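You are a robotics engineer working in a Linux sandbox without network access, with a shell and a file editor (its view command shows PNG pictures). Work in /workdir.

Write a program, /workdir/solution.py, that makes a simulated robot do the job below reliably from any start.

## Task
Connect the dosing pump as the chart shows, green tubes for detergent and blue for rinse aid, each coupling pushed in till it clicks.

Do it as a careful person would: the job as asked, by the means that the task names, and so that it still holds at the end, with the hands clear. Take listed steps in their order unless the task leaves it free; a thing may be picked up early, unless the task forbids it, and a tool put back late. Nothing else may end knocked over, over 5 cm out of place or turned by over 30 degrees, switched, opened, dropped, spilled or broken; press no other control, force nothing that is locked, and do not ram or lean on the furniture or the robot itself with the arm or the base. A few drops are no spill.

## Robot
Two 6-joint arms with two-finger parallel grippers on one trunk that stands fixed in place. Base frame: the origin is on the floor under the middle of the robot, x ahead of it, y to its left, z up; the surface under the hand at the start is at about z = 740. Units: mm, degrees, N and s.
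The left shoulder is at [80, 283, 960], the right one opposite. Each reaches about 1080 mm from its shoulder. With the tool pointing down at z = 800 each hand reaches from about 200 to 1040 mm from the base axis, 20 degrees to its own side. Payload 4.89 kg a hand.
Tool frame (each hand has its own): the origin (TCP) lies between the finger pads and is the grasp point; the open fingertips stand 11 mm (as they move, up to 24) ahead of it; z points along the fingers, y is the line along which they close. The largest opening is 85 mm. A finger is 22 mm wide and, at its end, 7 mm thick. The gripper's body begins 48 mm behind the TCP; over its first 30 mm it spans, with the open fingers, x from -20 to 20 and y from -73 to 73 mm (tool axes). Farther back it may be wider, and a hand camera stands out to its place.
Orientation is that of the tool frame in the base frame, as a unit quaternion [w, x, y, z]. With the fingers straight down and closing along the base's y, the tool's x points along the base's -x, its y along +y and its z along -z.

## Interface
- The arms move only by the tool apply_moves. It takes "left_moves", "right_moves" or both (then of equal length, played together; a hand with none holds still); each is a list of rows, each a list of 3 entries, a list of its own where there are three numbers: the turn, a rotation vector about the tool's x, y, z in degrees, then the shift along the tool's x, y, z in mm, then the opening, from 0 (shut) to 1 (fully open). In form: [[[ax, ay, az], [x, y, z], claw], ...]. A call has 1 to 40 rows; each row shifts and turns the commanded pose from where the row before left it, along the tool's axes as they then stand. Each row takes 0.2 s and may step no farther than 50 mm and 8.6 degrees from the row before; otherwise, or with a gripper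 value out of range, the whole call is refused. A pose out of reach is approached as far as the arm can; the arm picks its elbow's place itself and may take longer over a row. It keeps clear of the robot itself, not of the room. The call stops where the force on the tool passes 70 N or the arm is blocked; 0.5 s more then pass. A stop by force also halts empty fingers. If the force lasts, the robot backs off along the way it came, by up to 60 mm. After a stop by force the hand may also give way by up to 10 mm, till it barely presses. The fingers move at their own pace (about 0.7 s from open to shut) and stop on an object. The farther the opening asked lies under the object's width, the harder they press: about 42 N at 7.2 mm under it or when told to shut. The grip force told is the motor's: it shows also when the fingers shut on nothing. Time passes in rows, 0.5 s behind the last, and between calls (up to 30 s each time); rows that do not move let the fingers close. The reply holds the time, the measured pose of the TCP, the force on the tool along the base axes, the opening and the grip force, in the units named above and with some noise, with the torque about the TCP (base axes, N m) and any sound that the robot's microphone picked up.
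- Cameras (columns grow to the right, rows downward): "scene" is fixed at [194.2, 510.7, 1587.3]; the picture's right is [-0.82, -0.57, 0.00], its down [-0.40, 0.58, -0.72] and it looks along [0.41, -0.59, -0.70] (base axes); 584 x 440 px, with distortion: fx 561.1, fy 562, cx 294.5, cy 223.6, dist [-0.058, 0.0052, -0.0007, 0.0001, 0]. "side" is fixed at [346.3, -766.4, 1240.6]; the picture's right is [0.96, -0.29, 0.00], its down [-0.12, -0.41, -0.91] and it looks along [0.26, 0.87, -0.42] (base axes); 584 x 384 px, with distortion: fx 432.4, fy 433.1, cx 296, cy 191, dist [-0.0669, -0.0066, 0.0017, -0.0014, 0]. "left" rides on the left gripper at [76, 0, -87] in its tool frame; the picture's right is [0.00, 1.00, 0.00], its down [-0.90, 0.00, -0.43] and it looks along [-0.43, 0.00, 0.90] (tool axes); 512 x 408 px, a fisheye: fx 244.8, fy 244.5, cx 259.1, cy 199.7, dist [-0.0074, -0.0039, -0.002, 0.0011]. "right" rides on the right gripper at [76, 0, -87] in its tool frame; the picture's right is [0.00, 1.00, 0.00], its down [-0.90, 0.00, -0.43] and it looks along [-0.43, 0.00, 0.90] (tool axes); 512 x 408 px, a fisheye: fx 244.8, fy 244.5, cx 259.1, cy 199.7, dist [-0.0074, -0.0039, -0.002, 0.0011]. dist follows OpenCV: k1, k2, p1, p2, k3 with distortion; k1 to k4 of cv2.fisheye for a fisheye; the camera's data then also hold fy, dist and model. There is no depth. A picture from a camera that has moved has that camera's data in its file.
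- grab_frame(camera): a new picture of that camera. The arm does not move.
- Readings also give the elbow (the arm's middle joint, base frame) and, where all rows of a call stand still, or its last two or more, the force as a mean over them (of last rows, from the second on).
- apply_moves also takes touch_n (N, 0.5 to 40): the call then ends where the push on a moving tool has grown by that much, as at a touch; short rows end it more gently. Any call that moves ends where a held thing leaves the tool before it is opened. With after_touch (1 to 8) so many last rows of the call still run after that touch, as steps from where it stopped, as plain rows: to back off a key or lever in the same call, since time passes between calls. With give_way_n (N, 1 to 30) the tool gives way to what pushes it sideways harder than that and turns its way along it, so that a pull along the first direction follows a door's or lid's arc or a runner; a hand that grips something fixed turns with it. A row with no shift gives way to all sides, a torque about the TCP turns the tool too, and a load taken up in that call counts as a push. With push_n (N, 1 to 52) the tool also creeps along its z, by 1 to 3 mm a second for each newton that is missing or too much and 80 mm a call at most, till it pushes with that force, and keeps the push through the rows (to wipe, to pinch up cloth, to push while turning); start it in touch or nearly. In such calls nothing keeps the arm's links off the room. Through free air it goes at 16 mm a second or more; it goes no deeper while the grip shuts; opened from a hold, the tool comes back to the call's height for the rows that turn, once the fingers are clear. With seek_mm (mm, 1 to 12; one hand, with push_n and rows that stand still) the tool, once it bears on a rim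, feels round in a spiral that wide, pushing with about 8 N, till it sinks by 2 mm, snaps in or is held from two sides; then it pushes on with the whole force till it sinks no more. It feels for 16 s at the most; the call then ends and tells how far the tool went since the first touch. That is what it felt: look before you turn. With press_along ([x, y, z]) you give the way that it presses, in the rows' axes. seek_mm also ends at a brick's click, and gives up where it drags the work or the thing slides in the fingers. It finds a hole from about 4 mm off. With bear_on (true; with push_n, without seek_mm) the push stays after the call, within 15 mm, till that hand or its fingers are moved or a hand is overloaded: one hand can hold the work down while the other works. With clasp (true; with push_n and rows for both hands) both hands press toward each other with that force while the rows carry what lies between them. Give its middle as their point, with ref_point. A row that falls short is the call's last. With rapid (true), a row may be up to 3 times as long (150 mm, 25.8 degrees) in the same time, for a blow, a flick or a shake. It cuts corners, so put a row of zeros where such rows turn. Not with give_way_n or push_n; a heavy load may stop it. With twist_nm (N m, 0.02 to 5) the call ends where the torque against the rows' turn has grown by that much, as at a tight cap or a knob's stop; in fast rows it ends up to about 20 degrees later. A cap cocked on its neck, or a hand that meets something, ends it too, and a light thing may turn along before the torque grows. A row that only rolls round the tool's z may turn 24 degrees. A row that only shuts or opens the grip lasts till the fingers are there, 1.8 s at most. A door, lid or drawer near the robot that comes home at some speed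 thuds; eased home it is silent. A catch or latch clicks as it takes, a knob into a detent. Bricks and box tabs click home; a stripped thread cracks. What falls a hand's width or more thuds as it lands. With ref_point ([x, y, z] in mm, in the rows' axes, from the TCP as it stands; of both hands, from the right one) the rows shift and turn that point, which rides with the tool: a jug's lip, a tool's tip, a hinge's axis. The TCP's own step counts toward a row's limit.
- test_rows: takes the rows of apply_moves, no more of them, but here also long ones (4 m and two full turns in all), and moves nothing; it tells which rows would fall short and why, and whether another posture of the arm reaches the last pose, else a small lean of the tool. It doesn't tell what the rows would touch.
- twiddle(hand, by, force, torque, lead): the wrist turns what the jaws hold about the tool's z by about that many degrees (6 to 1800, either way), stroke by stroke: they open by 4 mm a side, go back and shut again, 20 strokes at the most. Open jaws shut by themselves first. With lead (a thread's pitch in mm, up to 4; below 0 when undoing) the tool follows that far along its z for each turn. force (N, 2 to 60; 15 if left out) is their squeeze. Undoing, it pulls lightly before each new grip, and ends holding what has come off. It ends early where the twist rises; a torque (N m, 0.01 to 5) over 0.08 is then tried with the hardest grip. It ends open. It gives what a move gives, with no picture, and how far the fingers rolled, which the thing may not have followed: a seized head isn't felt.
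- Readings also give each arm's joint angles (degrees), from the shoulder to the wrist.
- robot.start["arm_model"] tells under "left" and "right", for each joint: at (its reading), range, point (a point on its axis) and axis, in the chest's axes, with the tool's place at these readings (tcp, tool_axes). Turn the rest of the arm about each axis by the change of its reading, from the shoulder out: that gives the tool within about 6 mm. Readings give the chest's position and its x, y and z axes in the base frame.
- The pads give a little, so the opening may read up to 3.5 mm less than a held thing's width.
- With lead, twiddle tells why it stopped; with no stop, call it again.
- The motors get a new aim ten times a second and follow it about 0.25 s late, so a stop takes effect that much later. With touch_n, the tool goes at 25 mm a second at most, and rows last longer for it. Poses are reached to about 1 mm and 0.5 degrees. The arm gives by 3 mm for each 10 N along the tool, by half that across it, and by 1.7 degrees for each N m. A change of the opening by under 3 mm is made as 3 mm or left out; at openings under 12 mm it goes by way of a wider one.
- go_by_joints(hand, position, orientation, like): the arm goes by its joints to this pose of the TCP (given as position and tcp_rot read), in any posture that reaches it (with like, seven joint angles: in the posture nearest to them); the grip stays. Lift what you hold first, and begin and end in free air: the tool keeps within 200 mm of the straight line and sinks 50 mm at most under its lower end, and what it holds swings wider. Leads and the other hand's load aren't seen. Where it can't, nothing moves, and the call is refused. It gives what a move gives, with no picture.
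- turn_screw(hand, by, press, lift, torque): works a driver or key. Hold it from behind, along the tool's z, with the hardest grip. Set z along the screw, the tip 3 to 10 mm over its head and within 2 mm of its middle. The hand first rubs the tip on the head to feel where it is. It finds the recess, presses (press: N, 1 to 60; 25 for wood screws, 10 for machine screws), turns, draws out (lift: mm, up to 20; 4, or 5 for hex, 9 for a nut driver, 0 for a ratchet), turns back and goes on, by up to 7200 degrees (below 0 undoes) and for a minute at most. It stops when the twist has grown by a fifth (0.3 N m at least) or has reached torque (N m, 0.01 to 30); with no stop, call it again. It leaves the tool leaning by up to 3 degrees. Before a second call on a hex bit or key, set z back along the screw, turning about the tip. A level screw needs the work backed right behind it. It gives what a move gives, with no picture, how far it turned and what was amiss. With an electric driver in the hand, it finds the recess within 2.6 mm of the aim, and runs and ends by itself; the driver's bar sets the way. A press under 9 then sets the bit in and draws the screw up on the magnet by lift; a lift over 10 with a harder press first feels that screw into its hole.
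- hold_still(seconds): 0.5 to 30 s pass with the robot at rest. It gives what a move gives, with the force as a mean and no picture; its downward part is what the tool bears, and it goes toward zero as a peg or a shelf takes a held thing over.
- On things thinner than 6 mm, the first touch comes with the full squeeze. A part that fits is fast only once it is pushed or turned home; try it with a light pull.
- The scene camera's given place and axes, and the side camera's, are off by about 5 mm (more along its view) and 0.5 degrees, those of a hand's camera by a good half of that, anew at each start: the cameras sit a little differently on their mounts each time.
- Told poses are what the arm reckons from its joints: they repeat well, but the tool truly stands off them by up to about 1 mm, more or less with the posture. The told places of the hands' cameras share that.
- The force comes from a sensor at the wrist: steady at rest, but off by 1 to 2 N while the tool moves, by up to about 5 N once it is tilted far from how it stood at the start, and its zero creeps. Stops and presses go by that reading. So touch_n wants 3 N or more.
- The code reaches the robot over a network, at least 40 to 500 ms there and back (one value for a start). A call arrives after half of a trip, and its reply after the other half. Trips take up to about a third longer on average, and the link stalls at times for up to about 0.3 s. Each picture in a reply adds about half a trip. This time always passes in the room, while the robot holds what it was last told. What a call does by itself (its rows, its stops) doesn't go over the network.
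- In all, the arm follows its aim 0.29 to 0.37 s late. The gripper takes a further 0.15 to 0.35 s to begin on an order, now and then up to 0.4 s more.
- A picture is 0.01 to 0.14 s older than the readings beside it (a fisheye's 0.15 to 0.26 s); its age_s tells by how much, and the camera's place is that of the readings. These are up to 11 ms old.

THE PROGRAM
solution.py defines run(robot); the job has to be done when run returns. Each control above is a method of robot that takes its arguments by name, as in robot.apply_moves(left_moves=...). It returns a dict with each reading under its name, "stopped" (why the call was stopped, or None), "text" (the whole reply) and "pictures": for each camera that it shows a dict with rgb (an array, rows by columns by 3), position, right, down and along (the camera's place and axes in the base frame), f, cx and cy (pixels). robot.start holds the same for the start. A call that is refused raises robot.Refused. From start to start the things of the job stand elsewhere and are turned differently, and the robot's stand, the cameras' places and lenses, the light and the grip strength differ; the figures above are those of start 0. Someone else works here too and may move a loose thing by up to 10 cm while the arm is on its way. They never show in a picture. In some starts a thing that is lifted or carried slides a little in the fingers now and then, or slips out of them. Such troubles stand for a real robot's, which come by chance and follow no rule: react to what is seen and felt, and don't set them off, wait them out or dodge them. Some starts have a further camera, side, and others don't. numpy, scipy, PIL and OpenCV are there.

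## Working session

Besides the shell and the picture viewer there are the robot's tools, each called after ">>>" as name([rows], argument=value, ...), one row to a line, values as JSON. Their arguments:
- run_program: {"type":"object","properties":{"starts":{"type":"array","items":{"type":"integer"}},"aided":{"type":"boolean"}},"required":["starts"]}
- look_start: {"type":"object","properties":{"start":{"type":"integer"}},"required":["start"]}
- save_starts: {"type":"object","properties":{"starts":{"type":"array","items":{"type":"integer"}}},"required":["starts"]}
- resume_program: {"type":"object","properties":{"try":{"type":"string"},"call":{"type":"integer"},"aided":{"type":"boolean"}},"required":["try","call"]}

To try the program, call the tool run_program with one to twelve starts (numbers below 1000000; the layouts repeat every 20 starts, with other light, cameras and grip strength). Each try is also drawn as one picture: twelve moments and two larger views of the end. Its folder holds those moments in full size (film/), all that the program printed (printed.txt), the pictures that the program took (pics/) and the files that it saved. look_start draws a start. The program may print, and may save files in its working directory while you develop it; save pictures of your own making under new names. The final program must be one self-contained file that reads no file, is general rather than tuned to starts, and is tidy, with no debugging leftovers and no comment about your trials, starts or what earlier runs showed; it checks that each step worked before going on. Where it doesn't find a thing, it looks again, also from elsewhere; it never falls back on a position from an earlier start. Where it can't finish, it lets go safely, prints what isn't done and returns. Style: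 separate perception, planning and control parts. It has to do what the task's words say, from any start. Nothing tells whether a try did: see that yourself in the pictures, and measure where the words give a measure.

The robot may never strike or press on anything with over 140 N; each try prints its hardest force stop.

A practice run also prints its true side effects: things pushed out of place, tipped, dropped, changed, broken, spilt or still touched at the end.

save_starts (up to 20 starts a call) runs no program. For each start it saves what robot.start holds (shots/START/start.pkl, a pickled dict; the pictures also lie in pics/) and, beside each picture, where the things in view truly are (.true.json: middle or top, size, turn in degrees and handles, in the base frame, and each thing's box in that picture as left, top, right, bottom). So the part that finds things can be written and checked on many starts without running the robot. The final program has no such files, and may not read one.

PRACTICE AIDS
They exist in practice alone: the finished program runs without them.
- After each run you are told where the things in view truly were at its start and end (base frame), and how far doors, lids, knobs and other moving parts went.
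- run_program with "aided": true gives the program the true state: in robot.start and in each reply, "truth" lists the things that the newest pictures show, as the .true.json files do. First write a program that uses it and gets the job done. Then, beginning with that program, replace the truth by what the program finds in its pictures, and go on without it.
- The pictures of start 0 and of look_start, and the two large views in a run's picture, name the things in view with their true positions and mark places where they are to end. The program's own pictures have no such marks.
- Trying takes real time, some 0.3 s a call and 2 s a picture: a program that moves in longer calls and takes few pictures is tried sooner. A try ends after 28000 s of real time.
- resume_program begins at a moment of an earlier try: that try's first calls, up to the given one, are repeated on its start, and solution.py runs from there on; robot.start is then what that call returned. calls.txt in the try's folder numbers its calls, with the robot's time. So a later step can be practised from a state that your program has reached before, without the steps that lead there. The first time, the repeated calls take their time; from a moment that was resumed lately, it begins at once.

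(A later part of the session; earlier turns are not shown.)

View /workdir/view/a.png

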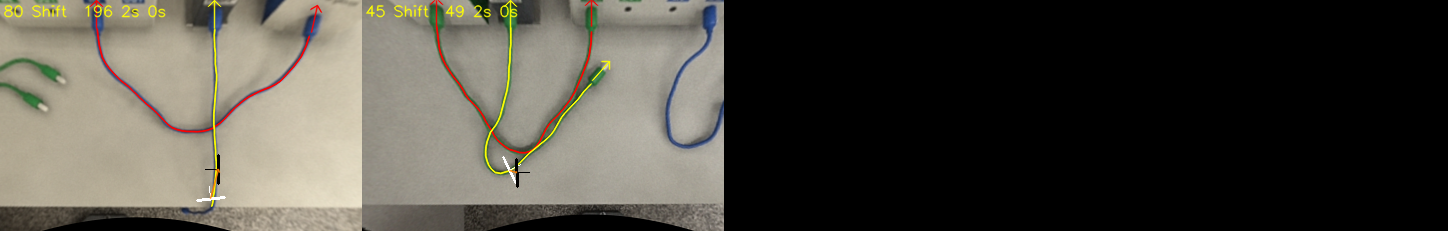

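>>> run_program(starts=[20,21,22,23,24,25,26,27,28,29,30,31], aided=true)

```text
start 20: the program ran to its end; ended at 1151 s after 492 calls; force stops 0; side effects: none; picture: runs/012_start20/film.png
truly, at the start (base frame, mm): green dosing tube middle [613.0, 172.0, 744.0]; green coupling middle [559.0, 54.0, 748.0], turned -179.0 degrees; green coupling middle [609.0, 42.0, 748.0], turned -130.0 degrees; green dosing tube middle [638.0, 283.0, 745.0]; green coupling middle [602.0, 172.0, 748.0], turned -3.0 degrees; green coupling middle [648.0, 150.0, 748.0], turned -44.0 degrees; blue dosing tube middle [545.0, -279.0, 744.0]; blue coupling middle [464.0, -178.0, 748.0], turned -134.0 degrees; blue coupling middle [510.0, -154.0, 748.0], turned -119.0 degrees; blue dosing tube middle [591.0, -160.0, 744.0]; blue coupling middle [513.0, -56.0, 748.0], turned -136.0 degrees; blue coupling middle [561.0, -34.0, 748.0], turned -121.0 degrees; rinse aid box middle [711.0, -305.0, 825.0], turned -86.0 degrees; detergent box middle [707.0, 389.0, 825.0], turned -74.0 degrees
truly, at the end (base frame, mm): green dosing tube middle [567.0, 235.0, 762.0]; green coupling middle [679.0, 114.0, 780.0], turned 107.0 degrees; green coupling middle [672.0, 379.0, 780.0], turned 12.0 degrees; green dosing tube middle [562.0, 128.0, 764.0]; green coupling middle [680.0, 62.0, 780.0], turned -135.0 degrees; green coupling middle [680.0, 230.0, 780.0], turned -30.0 degrees; blue dosing tube middle [556.0, -112.0, 761.0]; blue coupling middle [680.0, -54.0, 780.0], turned 64.0 degrees; blue coupling middle [680.0, -170.0, 779.0], turned 179.0 degrees; blue dosing tube middle [583.0, -155.0, 762.0]; blue coupling middle [680.0, -3.0, 780.0], turned 93.0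 degrees; blue coupling middle [681.0, -305.0, 780.0], turned -107.0 degrees; detergent box middle [734.0, 397.0, 825.0], turned -75.0 degrees; rinse aid box middle [745.0, -304.0, 825.0], turned -89.0 degrees; steel baffle middle [665.0, -534.0, 749.0], turned -90.0 degrees; steel baffle middle [665.0, -596.0, 749.0], turned -90.0 degrees
All four tubes are connected.

start 21: the program ran to its end; ended at 1276 s after 540 calls; force stops 0; side effects: none; picture: runs/012_start21/film.png
truly, at the start (base frame, mm): green dosing tube middle [482.0, 98.0, 744.0]; green coupling middle [485.0, -32.0, 748.0], turned -153.0 degrees; green coupling middle [536.0, -21.0, 748.0], turned -100.0 degrees; green dosing tube middle [687.0, 57.0, 744.0]; green coupling middle [618.0, -50.0, 748.0], turned -171.0 degrees; green coupling middle [665.0, -72.0, 748.0], turned -136.0 degrees; blue dosing tube middle [503.0, -378.0, 744.0]; blue coupling middle [482.0, -250.0, 748.0], turned -163.0 degrees; blue coupling middle [534.0, -252.0, 748.0], turned -149.0 degrees; blue dosing tube middle [617.0, -295.0, 744.0]; blue coupling middle [570.0, -174.0, 748.0], turned -151.0 degrees; blue coupling middle [621.0, -166.0, 748.0], turned -137.0 degrees; detergent box middle [789.0, 236.0, 825.0], turned -95.0 degrees; rinse aid box middle [761.0, -387.0, 825.0], turned -102.0 degrees
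truly, at the end (base frame, mm): green dosing tube middle [615.0, 129.0, 763.0]; green coupling middle [730.0, 14.0, 780.0], turned 76.0 degrees; green coupling middle [728.0, 241.0, 780.0], turned -79.0 degrees; green dosing tube middle [612.0, 36.0, 761.0]; green coupling middle [730.0, -38.0, 780.0], turned 41.0 degrees; green coupling middle [730.0, 130.0, 780.0], turned -152.0 degrees; blue dosing tube middle [606.0, -213.0, 762.0]; blue coupling middle [730.0, -154.0, 780.0], turned 46.0 degrees; blue coupling middle [730.0, -270.0, 780.0], turned -38.0 degrees; blue dosing tube middle [621.0, -234.0, 762.0]; blue coupling middle [730.0, -102.0, 780.0], turned 88.0 degrees; blue coupling middle [723.0, -379.0, 780.0], turned -106.0 degrees; rinse aid box middle [786.0, -393.0, 825.0], turned -102.0 degrees; detergent box middle [792.0, 236.0, 825.0], turned -95.0 degrees; steel baffle middle [715.0, -634.0, 749.0], turned -90.0 degrees; steel baffle middle [715.0, -696.0, 749.0], turned -90.0 degrees
All four tubes are connected.

start 22: the program ran to its end; ended at 1931 s after 854 calls; force stops 0; side effects: none; picture: runs/012_start22/film.png
truly, at the start (base frame, mm): green dosing tube middle [469.0, 120.0, 744.0]; green coupling middle [489.0, -8.0, 748.0], turned -146.0 degrees; green coupling middle [537.0, 10.0, 748.0], turned -109.0 degrees; green dosing tube middle [627.0, 220.0, 744.0]; green coupling middle [595.0, 94.0, 748.0], turned -169.0 degrees; green coupling middle [647.0, 92.0, 748.0], turned -131.0 degrees; blue dosing tube middle [472.0, -212.0, 744.0]; blue coupling middle [437.0, -87.0, 748.0], turned -156.0 degrees; blue coupling middle [489.0, -83.0, 748.0], turned -142.0 degrees; blue dosing tube middle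 [627.0, -330.0, 744.0]; blue coupling middle [580.0, -217.0, 748.0], turned -123.0 degrees; blue coupling middle [629.0, -198.0, 748.0], turned -137.0 degrees; detergent box middle [724.0, 310.0, 825.0], turned -62.0 degrees; rinse aid box middle [716.0, -349.0, 825.0], turned -67.0 degrees
truly, at the end (base frame, mm): green dosing tube middle [563.0, 162.0, 761.0]; green coupling middle [680.0, 64.0, 780.0], turned 80.0 degrees; green coupling middle [670.0, 281.0, 780.0], turned 25.0 degrees; green dosing tube middle [560.0, 91.0, 762.0]; green coupling middle [680.0, 12.0, 780.0], turned 40.0 degrees; green coupling middle [680.0, 180.0, 780.0], turned -171.0 degrees; blue dosing tube middle [560.0, -177.0, 762.0]; blue coupling middle [679.0, -53.0, 780.0], turned -83.0 degrees; blue coupling middle [653.0, -318.0, 780.0], turned -115.0 degrees; blue dosing tube middle [558.0, -148.0, 762.0]; blue coupling middle [680.0, -104.0, 780.0], turned 95.0 degrees; blue coupling middle [680.0, -220.0, 780.0], turned 90.0 degrees; detergent box middle [727.0, 311.0, 825.0], turned -63.0 degrees; rinse aid box middle [719.0, -324.0, 825.0], turned -95.0 degrees; steel baffle middle [665.0, -584.0, 749.0], turned -90.0 degrees; steel baffle middle [665.0, -646.0, 749.0], turned -90.0 degrees
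All four tubes are connected.

start 23: the program ran to its end; ended at 1775 s after 863 calls; force stops 0; side effects: none; picture: runs/012_start23/film.png
truly, at the start (base frame, mm): green dosing tube middle [511.0, 71.0, 744.0]; green coupling middle [449.0, -38.0, 748.0], turned -174.0 degrees; green coupling middle [496.0, -61.0, 748.0], turned -49.0 degrees; green dosing tube middle [598.0, 121.0, 744.0]; green coupling middle [529.0, 11.0, 748.0], turned 169.0 degrees; green coupling middle [577.0, -7.0, 748.0], turned -139.0 degrees; blue dosing tube middle [482.0, -419.0, 744.0]; blue coupling middle [474.0, -289.0, 748.0], turned -169.0 degrees; blue coupling middle [526.0, -297.0, 748.0], turned -155.0 degrees; blue dosing tube middle [634.0, -227.0, 744.0]; blue coupling middle [554.0, -132.0, 748.0], turned -107.0 degrees; blue coupling middle [595.0, -101.0, 748.0], turned -98.0 degrees; detergent box middle [691.0, 285.0, 825.0], turned -82.0 degrees; rinse aid box middle [730.0, -412.0, 825.0], turned -97.0 degrees
truly, at the end (base frame, mm): green dosing tube middle [508.0, 72.0, 744.0]; green coupling middle [449.0, -38.0, 748.0], turned -164.0 degrees; green coupling middle [494.0, -59.0, 748.0], turned -54.0 degrees; green dosing tube middle [524.0, 164.0, 755.0]; green coupling middle [609.0, 16.0, 749.0], turned 106.0 degrees; green coupling middle [652.0, 279.0, 780.0], turned -42.0 degrees; blue dosing tube middle [556.0, -212.0, 762.0]; blue coupling middle [680.0, -154.0, 780.0], turned 60.0 degrees; blue coupling middle [680.0, -270.0, 780.0], turned 4.0 degrees; blue dosing tube middle [584.0, -251.0, 762.0]; blue coupling middle [680.0, -102.0, 780.0], turned 102.0 degrees; blue coupling middle [677.0, -407.0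, 780.0], turned -131.0 degrees; detergent box middle [716.0, 288.0, 825.0], turned -82.0 degrees; rinse aid box middle [741.0, -415.0, 825.0], turned -96.0 degrees; steel baffle middle [665.0, -634.0, 749.0], turned -90.0 degrees; steel baffle middle [665.0, -696.0, 749.0], turned -90.0 degrees
Not done: green box to IN, green injector to OUT

start 24: the program ran to its end; ended at 956 s after 409 calls; force stops 0; side effects: none; picture: runs/012_start24/film.png
truly, at the start (base frame, mm): green dosing tube middle [434.0, 185.0, 744.0]; green coupling middle [462.0, 76.0, 748.0], turned -163.0 degrees; green coupling middle [513.0, 79.0, 748.0], turned -52.0 degrees; green dosing tube middle [478.0, 330.0, 744.0]; green coupling middle [451.0, 203.0, 748.0], turned -116.0 degrees; green coupling middle [503.0, 202.0, 748.0], turned -117.0 degrees; blue dosing tube middle [395.0, -273.0, 744.0]; blue coupling middle [377.0, -145.0, 748.0], turned -164.0 degrees; blue coupling middle [429.0, -148.0, 748.0], turned -174.0 degrees; blue dosing tube middle [452.0, -148.0, 744.0]; blue coupling middle [415.0, -20.0, 748.0], turned -109.0 degrees; blue coupling middle [465.0, -32.0, 748.0], turned -165.0 degrees; rinse aid box middle [617.0, -281.0, 825.0], turned -101.0 degrees; detergent box middle [639.0, 383.0, 825.0], turned -87.0 degrees; tube chart middle [852.0, 61.0, 873.0], turned -90.0 degrees
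truly, at the end (base frame, mm): green dosing tube middle [478.0, 234.0, 762.0]; green coupling middle [580.0, 114.0, 780.0], turned 85.0 degrees; green coupling middle [579.0, 380.0, 780.0], turned 100.0 degrees; green dosing tube middle [459.0, 145.0, 761.0]; green coupling middle [580.0, 62.0, 780.0], turned 78.0 degrees; green coupling middle [580.0, 230.0, 780.0], turned 7.0 degrees; blue dosing tube middle [456.0, -111.0, 763.0]; blue coupling middle [580.0, -54.0, 780.0], turned 3.0 degrees; blue coupling middle [580.0, -170.0, 780.0], turned -81.0 degrees; blue dosing tube middle [475.0, -141.0, 762.0]; blue coupling middle [580.0, -2.0, 780.0], turned 92.0 degrees; blue coupling middle [574.0, -273.0, 780.0], turned -127.0 degrees; detergent box middle [643.0, 383.0, 825.0], turned -87.0 degrees; rinse aid box middle [638.0, -285.0, 825.0], turned -100.0 degrees; steel baffle middle [565.0, -534.0, 749.0], turned -90.0 degrees; steel baffle middle [565.0, -596.0, 749.0], turned -90.0 degrees
All four tubes are connected.

start 25: the program ran to its end; ended at 1234 s after 570 calls; force stops 0; side effects: none; picture: runs/012_start25/film.png
truly, at the start (base frame, mm): green dosing tube middle [600.0, 302.0, 744.0]; green coupling middle [555.0, 181.0, 748.0], turned -176.0 degrees; green coupling middle [606.0, 173.0, 748.0], turned -138.0 degrees; green dosing tube middle [717.0, 255.0, 744.0]; green coupling middle [661.0, 146.0, 748.0], turned 174.0 degrees; green coupling middle [707.0, 122.0, 748.0], turned -93.0 degrees; blue dosing tube middle [519.0, -105.0, 744.0]; blue coupling middle [571.0, 14.0, 748.0], turned 141.0 degrees; blue coupling middle [614.0, -17.0, 748.0], turned 151.0 degrees; blue dosing tube middle [628.0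, -267.0, 744.0]; blue coupling middle [646.0, -139.0, 748.0], turned 180.0 degrees; blue coupling middle [695.0, -157.0, 748.0], turned -166.0 degrees; detergent box middle [811.0, 366.0, 825.0], turned -90.0 degrees; rinse aid box middle [813.0, -328.0, 825.0], turned -104.0 degrees
truly, at the end (base frame, mm): green dosing tube middle [669.0, 239.0, 762.0]; green coupling middle [780.0, 115.0, 780.0], turned 74.0 degrees; green coupling middle [780.0, 364.0, 780.0], turned -115.0 degrees; green dosing tube middle [660.0, 134.0, 762.0]; green coupling middle [780.0, 62.0, 780.0], turned 58.0 degrees; green coupling middle [780.0, 230.0, 780.0], turned -17.0 degrees; blue dosing tube middle [658.0, -121.0, 761.0]; blue coupling middle [780.0, -54.0, 780.0], turned 105.0 degrees; blue coupling middle [780.0, -170.0, 780.0], turned -175.0 degrees; blue dosing tube middle [681.0, -154.0, 761.0]; blue coupling middle [780.0, -3.0, 780.0], turned 122.0 degrees; blue coupling middle [773.0, -319.0, 780.0], turned -140.0 degrees; rinse aid box middle [835.0, -334.0, 825.0], turned -103.0 degrees; detergent box middle [845.0, 365.0, 825.0], turned -89.0 degrees; steel baffle middle [765.0, -534.0, 749.0], turned -90.0 degrees
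All four tubes are connected.

start 26: the program ran to its end; ended at 1039 s after 443 calls; force stops 0; side effects: none; picture: runs/012_start26/film.png
truly, at the start (base frame, mm): green dosing tube middle [636.0, 102.0, 744.0]; green coupling middle [619.0, 4.0, 748.0], turned 153.0 degrees; green coupling middle [662.0, -25.0, 748.0], turned -59.0 degrees; green dosing tube middle [627.0, 261.0, 744.0]; green coupling middle [655.0, 134.0, 748.0], turned -155.0 degrees; green coupling middle [703.0, 156.0, 748.0], turned -91.0 degrees; blue dosing tube middle [498.0, -303.0, 744.0]; blue coupling middle [475.0, -176.0, 748.0], turned -162.0 degrees; blue coupling middle [527.0, -177.0, 748.0], turned -148.0 degrees; blue dosing tube middle [584.0, -225.0, 744.0]; blue coupling middle [521.0, -111.0, 748.0], turned -143.0 degrees; blue coupling middle [571.0, -96.0, 748.0], turned -129.0 degrees; rinse aid box middle [756.0, -415.0, 825.0], turned -104.0 degrees; detergent box middle [791.0, 271.0, 825.0], turned -88.0 degrees
truly, at the end (base frame, mm): green dosing tube middle [625.0, 128.0, 763.0]; green coupling middle [730.0, 15.0, 780.0], turned -33.0 degrees; green coupling middle [730.0, 269.0, 780.0], turned -168.0 degrees; green dosing tube middle [609.0, 44.0, 761.0]; green coupling middle [730.0, -38.0, 780.0], turned 15.0 degrees; green coupling middle [730.0, 130.0, 780.0], turned -100.0 degrees; blue dosing tube middle [606.0, -212.0, 761.0]; blue coupling middle [730.0, -154.0, 780.0], turned 115.0 degrees; blue coupling middle [730.0, -270.0, 780.0], turned -152.0 degrees; blue dosing tube middle [627.0, -247.0, 762.0]; blue coupling middle [730.0, -103.0, 780.0], turned 93.0 degrees; blue coupling middle [722.0, -406.0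, 780.0], turned -79.0 degrees; rinse aid box middle [784.0, -423.0, 825.0], turned -105.0 degrees; detergent box middle [795.0, 271.0, 825.0], turned -88.0 degrees; steel baffle middle [715.0, -634.0, 749.0], turned -90.0 degrees; steel baffle middle [715.0, -696.0, 749.0], turned -90.0 degrees
All four tubes are connected.

start 27: the program ran to its end; ended at 752 s after 352 calls; force stops 0; side effects: none; picture: runs/012_start27/film.png
truly, at the start (base frame, mm): green dosing tube middle [536.0, 180.0, 751.0]; green coupling middle [447.0, 85.0, 748.0], turned 178.0 degrees; green coupling middle [493.0, 61.0, 748.0], turned -28.0 degrees; green dosing tube middle [512.0, 286.0, 744.0]; green coupling middle [535.0, 159.0, 748.0], turned -122.0 degrees; green coupling middle [584.0, 178.0, 748.0], turned 19.0 degrees; blue dosing tube middle [459.0, -151.0, 744.0]; blue coupling middle [486.0, -25.0, 748.0], turned 176.0 degrees; blue coupling middle [534.0, -46.0, 748.0], turned -170.0 degrees; blue dosing tube middle [545.0, -268.0, 744.0]; blue coupling middle [563.0, -139.0, 748.0], turned 180.0 degrees; blue coupling middle [612.0, -157.0, 748.0], turned -166.0 degrees; detergent box middle [702.0, 333.0, 825.0], turned -84.0 degrees; rinse aid box middle [704.0, -306.0, 825.0], turned -86.0 degrees
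truly, at the end (base frame, mm): green dosing tube middle [562.0, 224.0, 764.0]; green coupling middle [680.0, 114.0, 780.0], turned 150.0 degrees; green coupling middle [678.0, 329.0, 780.0], turned 25.0 degrees; green dosing tube middle [559.0, 146.0, 763.0]; green coupling middle [680.0, 62.0, 780.0], turned 104.0 degrees; green coupling middle [680.0, 230.0, 780.0], turned 101.0 degrees; blue dosing tube middle [573.0, -154.0, 761.0]; blue coupling middle [680.0, -2.0, 780.0], turned 106.0 degrees; blue coupling middle [655.0, -309.0, 780.0], turned -131.0 degrees; blue dosing tube middle [556.0, -113.0, 762.0]; blue coupling middle [680.0, -54.0, 780.0], turned 117.0 degrees; blue coupling middle [680.0, -170.0, 780.0], turned 158.0 degrees; rinse aid box middle [720.0, -305.0, 825.0], turned -86.0 degrees; detergent box middle [743.0, 333.0, 825.0], turned -86.0 degrees; steel baffle middle [665.0, -534.0, 749.0], turned -90.0 degrees; steel baffle middle [665.0, -596.0, 749.0], turned -90.0 degrees
All four tubes are connected.

start 28: the program ran to its end; ended at 5653 s after 2102 calls; force stops 0; side effects: none; picture: runs/012_start28/film.png
truly, at the start (base frame, mm): green dosing tube middle [340.0, 406.0, 744.0]; green coupling middle [351.0, 276.0, 748.0], turned -150.0 degrees; green coupling middle [401.0, 291.0, 748.0], turned 6.0 degrees; green dosing tube middle [434.0, 249.0, 744.0]; green coupling middle [441.0, 116.0, 748.0], turned -129.0 degrees; green coupling middle [486.0, 142.0, 748.0], turned -32.0 degrees; blue dosing tube middle [416.0, -106.0, 744.0]; blue coupling middle [404.0, 23.0, 748.0], turned -167.0 degrees; blue coupling middle [456.0, 17.0, 748.0], turned -153.0 degrees; blue dosing tube middle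 [518.0, -178.0, 744.0]; blue coupling middle [501.0, -50.0, 748.0], turned -164.0 degrees; blue coupling middle [553.0, -53.0, 748.0], turned -150.0 degrees; detergent box middle [624.0, 410.0, 825.0], turned -90.0 degrees; rinse aid box middle [607.0, -254.0, 825.0], turned -104.0 degrees; tube chart middle [846.0, 32.0, 873.0], turned -96.0 degrees
truly, at the end (base frame, mm): green dosing tube middle [462.0, 188.0, 762.0]; green coupling middle [580.0, 112.0, 780.0], turned 41.0 degrees; green coupling middle [580.0, 280.0, 780.0], turned -90.0 degrees; green dosing tube middle [467.0, 295.0, 759.0]; green coupling middle [580.0, 164.0, 780.0], turned 1.0 degrees; green coupling middle [573.0, 409.0, 780.0], turned -59.0 degrees; blue dosing tube middle [446.0, -31.0, 756.0]; blue coupling middle [580.0, 47.0, 780.0], turned 117.0 degrees; blue coupling middle [540.0, -102.0, 748.0], turned -47.0 degrees; blue dosing tube middle [509.0, 36.0, 746.0]; blue coupling middle [459.0, -78.0, 748.0], turned -100.0 degrees; blue coupling middle [385.0, 19.0, 749.0], turned -178.0 degrees; detergent box middle [638.0, 410.0, 825.0], turned -90.0 degrees; rinse aid box middle [646.0, -272.0, 825.0], turned -90.0 degrees; steel baffle middle [565.0, -484.0, 749.0], turned -90.0 degrees; steel baffle middle [565.0, -546.0, 749.0], turned -90.0 degrees
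Not done: blue box to IN, blue injector to OUT

start 29: the program ran to its end; ended at 3853 s after 1680 calls; force stops 0; side effects: none; picture: runs/012_start29/film.png
truly, at the start (base frame, mm): green dosing tube middle [326.0, 53.0, 744.0]; green coupling middle [333.0, -76.0, 748.0], turned -162.0 degrees; green coupling middle [384.0, -63.0, 748.0], turned -42.0 degrees; green dosing tube middle [503.0, 248.0, 744.0]; green coupling middle [454.0, 128.0, 748.0], turned -177.0 degrees; green coupling middle [505.0, 118.0, 748.0], turned -139.0 degrees; blue dosing tube middle [430.0, -324.0, 744.0]; blue coupling middle [344.0, -227.0, 748.0], turned -130.0 degrees; blue coupling middle [389.0, -201.0, 748.0], turned -110.0 degrees; blue dosing tube middle [544.0, -345.0, 753.0]; blue coupling middle [485.0, -244.0, 748.0], turned 19.0 degrees; blue coupling middle [528.0, -214.0, 749.0], turned -56.0 degrees; detergent box middle [630.0, 239.0, 825.0], turned -96.0 degrees; rinse aid box middle [638.0, -390.0, 825.0], turned -94.0 degrees; tube chart middle [824.0, -72.0, 873.0], turned -89.0 degrees
truly, at the end (base frame, mm): green dosing tube middle [462.0, 35.0, 762.0]; green coupling middle [580.0, -38.0, 780.0], turned 53.0 degrees; green coupling middle [580.0, 130.0, 780.0], turned -87.0 degrees; green dosing tube middle [469.0, 121.0, 761.0]; green coupling middle [580.0, 14.0, 780.0], turned 19.0 degrees; green coupling middle [582.0, 237.0, 780.0], turned -90.0 degrees; blue dosing tube middle [510.0, -252.0, 774.0]; blue coupling middle [580.0, -102.0, 780.0], turned 103.0 degrees; blue coupling middle [570.0, -378.0, 780.0], turned -99.0 degrees; blue dosing tube middle [460.0, -186.0, 769.0]; blue coupling middle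 [580.0, -154.0, 780.0], turned 103.0 degrees; blue coupling middle [580.0, -270.0, 780.0], turned -90.0 degrees; rinse aid box middle [630.0, -402.0, 825.0], turned -111.0 degrees; detergent box middle [646.0, 237.0, 825.0], turned -90.0 degrees; steel baffle middle [565.0, -634.0, 749.0], turned -90.0 degrees; steel baffle middle [565.0, -696.0, 749.0], turned -90.0 degrees
All four tubes are connected.

start 30: the program ran to its end; ended at 1306 s after 512 calls; force stops 0; side effects: none; picture: runs/012_start30/film.png
truly, at the start (base frame, mm): green dosing tube middle [694.0, 117.0, 744.0]; green coupling middle [643.0, -3.0, 748.0], turned -178.0 degrees; green coupling middle [694.0, -13.0, 748.0], turned -140.0 degrees; green dosing tube middle [500.0, 109.0, 744.0]; green coupling middle [548.0, -11.0, 748.0], turned -129.0 degrees; green coupling middle [591.0, 17.0, 748.0], turned -83.0 degrees; blue dosing tube middle [553.0, -219.0, 744.0]; blue coupling middle [606.0, -101.0, 748.0], turned 164.0 degrees; blue coupling middle [648.0, -131.0, 748.0], turned 178.0 degrees; blue dosing tube middle [565.0, -360.0, 744.0]; blue coupling middle [609.0, -238.0, 748.0], turned 168.0 degrees; blue coupling middle [653.0, -265.0, 748.0], turned -178.0 degrees; rinse aid box middle [768.0, -378.0, 825.0], turned -91.0 degrees; detergent box middle [734.0, 273.0, 825.0], turned -90.0 degrees
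truly, at the end (base frame, mm): green dosing tube middle [609.0, 45.0, 762.0]; green coupling middle [730.0, -38.0, 780.0], turned -58.0 degrees; green coupling middle [730.0, 130.0, 780.0], turned -58.0 degrees; green dosing tube middle [621.0, 144.0, 762.0]; green coupling middle [730.0, 15.0, 780.0], turned -79.0 degrees; green coupling middle [732.0, 272.0, 780.0], turned 41.0 degrees; blue dosing tube middle [607.0, -220.0, 764.0]; blue coupling middle [730.0, -154.0, 780.0], turned 68.0 degrees; blue coupling middle [730.0, -270.0, 780.0], turned -77.0 degrees; blue dosing tube middle [625.0, -240.0, 761.0]; blue coupling middle [730.0, -103.0, 780.0], turned 88.0 degrees; blue coupling middle [730.0, -377.0, 780.0], turned -122.0 degrees; detergent box middle [796.0, 272.0, 825.0], turned -90.0 degrees; rinse aid box middle [795.0, -378.0, 825.0], turned -90.0 degrees; steel baffle middle [715.0, -634.0, 749.0], turned -90.0 degrees; steel baffle middle [715.0, -696.0, 749.0], turned -90.0 degrees
All four tubes are connected.

start 31: the program ran to its end; ended at 1431 s after 619 calls; force stops 0; side effects: none; picture: runs/012_start31/film.png
truly, at the start (base frame, mm): green dosing tube middle [464.0, 284.0, 744.0]; green coupling middle [416.0, 164.0, 748.0], turned -177.0 degrees; green coupling middle [467.0, 155.0, 748.0], turned -139.0 degrees; green dosing tube middle [553.0, 375.0, 744.0]; green coupling middle [530.0, 250.0, 748.0], turned -147.0 degrees; green coupling middle [582.0, 247.0, 748.0], turned -56.0 degrees; blue dosing tube middle [389.0, -185.0, 744.0]; blue coupling middle [386.0, -55.0, 748.0], turned -173.0 degrees; blue coupling middle [437.0, -64.0, 748.0], turned -156.0 degrees; blue dosing tube middle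 [591.0, -81.0, 744.0]; blue coupling middle [521.0, 21.0, 748.0], turned -109.0 degrees; blue coupling middle [565.0, 49.0, 748.0], turned -106.0 degrees; detergent box middle [640.0, 395.0, 825.0], turned -99.0 degrees; rinse aid box middle [657.0, -261.0, 825.0], turned -84.0 degrees
truly, at the end (base frame, mm): green dosing tube middle [514.0, 280.0, 761.0]; green coupling middle [630.0, 164.0, 780.0], turned 40.0 degrees; green coupling middle [626.0, 391.0, 780.0], turned -74.0 degrees; green dosing tube middle [522.0, 198.0, 763.0]; green coupling middle [630.0, 280.0, 780.0], turned -83.0 degrees; green coupling middle [630.0, 112.0, 779.0], turned -5.0 degrees; blue dosing tube middle [528.0, -108.0, 761.0]; blue coupling middle [629.0, 47.0, 780.0], turned -94.0 degrees; blue coupling middle [618.0, -262.0, 780.0], turned 165.0 degrees; blue dosing tube middle [507.0, -48.0, 762.0]; blue coupling middle [630.0, -4.0, 780.0], turned 85.0 degrees; blue coupling middle [630.0, -120.0, 780.0], turned -98.0 degrees; rinse aid box middle [683.0, -257.0, 825.0], turned -85.0 degrees; detergent box middle [691.0, 384.0, 825.0], turned -96.0 degrees; steel baffle middle [615.0, -484.0, 749.0], turned -90.0 degrees; steel baffle middle [615.0, -546.0, 749.0], turned -90.0 degrees
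All four tubes are connected.
```

```bash
cd /workdir && ls && wc -l src/*.py && ls runs | tail -30 && cat runs/012_start23/log.txt | cut -c1-220 | head -120
```

```text
__pycache__
dev
pics
runs
shots
solution.py
src
start0
view
   95 src/p0_head.py
  215 src/p1_view.py
  149 src/p2_row.py
  280 src/p3_tubes.py
  170 src/p4_plan.py
  202 src/p5_steps.py
  120 src/p6_ctrl.py
  333 src/p7_job.py
 1564 total
008_start2
009_start2
010_start0
010_start12
010_start13
010_start14
010_start15
010_start17
010_start18
010_start3
010_start4
010_start6
010_start7
010_start8
011_start0
011_start11
011_start5
011_start9
012_start20
012_start21
012_start22
012_start23
012_start24
012_start25
012_start26
012_start27
012_start28
012_start29
012_start30
012_start31
[10] survey blue t 43.8 box [ -12. -337.] -7 [(-214, -209, -32, 83, ''), (-161, -216, -32, 80, ''), (-143, -51, -32, 124, ''), (-101, -20, -31, 124, '')]
[10] STEP Plug box
[12]   picked 15.5 26.8 28.4 err [ 0.4  0.6 -0.8] tilt 90
[14]   hole 0.0
[14]   inhand 15.5 err [-1.  -0.1 -1.4] tilt 89 (np.False_,)
[14]   SEEK
[14]   inserted [11.1 -1.4  1.2] heard: snap
[14] blue: a coupling clicked into box
[17] survey blue t 137.0 box [  -2. -340.] -6 ['box', (-97, -125, -30, 54, ''), (-214, -208, -32, 85, ''), (-160, -220, -30, 75, '')]
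[17] STEP Plug IN
[19]   picked 15.5 27.0 28.0 err [-1.2  1.4  0.1] tilt 84
[20]   hole 0.1
[20]   inhand 15.5 err [-1.6 -0.2  0.2] tilt 84 (False,)
[20]   SEEK
[20]   inserted [-46.7   0.4   2.7] 
[20] blue: the coupling did not click
[23] survey blue t 212.8 box [  -2. -340.] -6 ['box', (-1, -169, -30, -19, ''), (-189, -240, -31, 89, ''), (-222, -234, -30, 85, '')]
[23] STEP Plug IN
[25]   picked 16.9 26.9 27.7 err [-1.4  0.2 -0.7] tilt 90
[26]   hole -0.1
[26]   inhand 16.9 err [-1.8  0.1 -0.1] tilt 91 (False,)
[26]   inserted [3.6 0.3 0.1] heard: snap
[26] blue: a coupling clicked into IN
[29] survey blue t 270.0 box [  -1. -340.] -6 ['IN', 'box', (-218, -232, -31, 79, ''), (-189, -240, -31, 88, '')]
[29] STEP Shift 
[32] survey blue t 309.5 box [  -1. -340.] -6 ['IN', 'box', (-230, -141, -32, 86, ''), (-171, -159, -31, 86, '')]
[32] STEP Plug OUT
[34]   picked 15.5 26.8 27.7 err [ 1.5  0.9 -0.6] tilt 90
[35]   hole -0.2
[35]   inhand 15.5 err [ 0.6 -0.1 -1. ] tilt 91 (False,)
[35]   SEEK
[35]   inserted [1.  0.2 0.8] heard: snap
[35] blue: a coupling clicked into OUT
[38] survey blue t 395.6 box [  -1. -339.] -6 ['IN', 'box', 'OUT', (-162, -290, -31, -74, '')]
[38] STEP Plug injector
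[40]   picked 15.5 27.0 27.9 err [-0.8 -0.1 -0.9] tilt 90
[41]   hole None
[41]   inhand 15.5 err [-1.4 -0.1 -0.6] tilt 90 (False,)
[41]   SEEK
[41]   inserted [ 3.1 -0.5  1.2] heard: snap
[41] blue: a coupling clicked into injector
[44] survey blue t 453.6 box [  -1. -339.] -6 ['IN', 'box', 'OUT', 'injector']
[52] survey green t 494.3 box [-49. 349.] 8 [(-201, -1, -30, -115, ''), (-248, 23, -30, -116, ''), (-118, 52, -31, -109, ''), (-163, 73, -30, -106, '')]
[52] STEP Plug box
[54]   picked 15.5 26.8 28.0 err [ 0.8  0.5 -0.7] tilt 90
[56]   hole 1.0
[56]   inhand 15.5 err [ 0.3 -0.9 -0.9] tilt 90 (np.True_,)
[56]   inserted [27.1 -0.1  0.7] heard: snap
[56] green: a coupling clicked into box
[59] survey green t 583.3 box [-23. 351.] 7 ['box', (-181, 141, -32, -69, ''), (-201, 0, -31, -115, ''), (-248, 23, -31, -117, '')]
[59] STEP Shift 
[62] survey green t 624.4 box [-23. 351.] 8 ['box', (-92, 78, -32, -56, ''), (-201, -3, -32, -111, ''), (-248, 23, -32, -116, '')]
[62] STEP Plug IN
[64]   picked 15.5 26.6 28.1 err [-0.8  0.4 -0.5] tilt 87
[65]   hole 0.0
[65]   inhand 15.5 err [-0.7 -0.2 -0.8] tilt 88 (False,)
[65]   SEEK
[65]   inserted [-45.5   0.7   1.7] 
[65] green: the coupling did not click
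[68] survey green t 687.3 box [-23. 352.] 7 ['box', (-109, 53, -31, -64, ''), (-202, -2, -31, -114, ''), (-247, 23, -31, -115, '')]
[68] STEP Plug IN
[70]   picked 15.8 26.9 27.9 err [ 0.3 -0.4 -0.8] tilt 87
[71]   hole 0.0
[71]   inhand 15.5 err [-0.1 -0.6 -0.4] tilt 87 (False,)
[71]   SEEK
[71]   inserted [-46.4  -0.2   1.8] 
[71] green: the coupling did not click
[74] survey green t 754.0 box [-23. 352.] 7 ['box', (-47, 196, -31, 37, ''), (-202, -2, -31, -113, ''), (-248, 23, -30, -115, '')]
[74] STEP Plug IN
[76]   picked 15.8 26.9 28.0 err [-1.6  0.1  0.2] tilt 86
[77]   hole 0.2
[77]   inhand 15.8 err [-0.5 -0.3 -0. ] tilt 86 (False,)
[77]   inserted [-42.7  -0.3   0.1] 
[77] green: the coupling did not click
[80] survey green t 818.1 box [-23. 352.] 7 ['box', (-98, 67, -31, -13, ''), (-202, -1, -31, -114, ''), (-248, 23, -30, -115, '')]
[80] STEP Shift 
[83] survey green t 858.0 box [-23. 352.] 7 ['box', (-46, 155, -32, 15, ''), (-202, -1, -32, -113, ''), (-248, 23, -31, -115, '')]
[83] STEP Plug IN
[85]   picked 15.8 27.2 27.7 err [-1.1  0.1 -0. ] tilt 86
[86]   hole -0.1
[86]   inhand 15.8 err [-1.3 -0.   0.1] tilt 87 (False,)
[86]   SEEK
[86]   inserted [-45.1  -0.9   1.2] 
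[86] green: the coupling did not click
[89] survey green t 926.5 box [-23. 352.] 7 ['box', (-97, 58, -30, -18, ''), (-202, -1, -31, -114, ''), (-248, 23, -31, -115, '')]
[89] STEP Plug IN
[91]   picked 15.8 26.9 28.2 err [-1.3  0.3  0.2] tilt 87
[92]   hole 0.3
[92]   inhand 15.8 err [-1.7 -0.7 -0.3] tilt 86 (False,)
[92]   inserted [-42.   -0.7  -1. ] 
[92] green: the coupling did not click
[95] survey green t 991.5 box [-23. 353.] 7 ['box', (-47, 206, -32, 41, ''), (-202, -1, -32, -113, ''), (-248, 22, -32, -115, '')]
[95] STEP Plug IN
[97]   picked 15.8 26.9 28.1 err [-1.3 -0.4  0.2] tilt 86
[98]   hole 0.1
[98]   inhand 15.8 err [-0.8  0.2  0.4] tilt 86 (False,)
[98]   SEEK
[98]   inserted [-45.   -0.9   0.8] 
[98] green: the coupling did not click
[101] survey green t 1061.7 box [-23. 352.] 7 ['box', (-98, 67, -31, -11, ''), (-202, -1, -31, -114, ''), (-248, 23, -30, -116, '')]
[101] STEP Shift 
[104] survey green t 1100.4 box [-22. 352.] 7 ['box', (-45, 163, -30, 24, ''), (-202, 0, -30, -114, ''), (-247, 23, -30, -115, '')]
[104] STEP Shift 
[107] survey green t 1138.5 box [-23. 351.] 7 ['box', (-69, 87, -30, -4, ''), (-203, 0, -31, -114, ''), (-248, 23, -30, -116, '')]
[107] STEP Plug IN
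[109]   picked 15.8 27.0 28.0 err [-0.7  0.2  0.1] tilt 86
[110]   hole 0.1
[110]   inhand 15.8 err [-1.2 -0.5 -0.2] tilt 85 (False,)
[110]   SEEK
[110]   inserted [-45.4  -0.4   1. ] 
[110] green: the coupling did not click
[113] survey green t 1201.3 box [-23. 351.] 7 ['box', (-58, 167, -31, 25, ''), (-203, 1, -30, -114, ''), (-247, 23, -31, -115, '')]
[113] STEP Plug IN
[115]   picked 15.8 27.1 27.8 err [-1.   0.6  0.1] tilt 86
[116]   hole -0.1
[116]   inhand 15.8 err [-1.   0.2 -0.2] tilt 86 (False,)
[116]   SEEK
[116]   inserted [-43.9  -0.    0.8] 
[116] green: the coupling did not click
[119] survey green t 1269.6 box [-22. 352.] 7 ['box', (-98, 64, -31, -12, ''), (-203, 0, -31, -114, ''), (-248, 23, -31, -114, '')]
```

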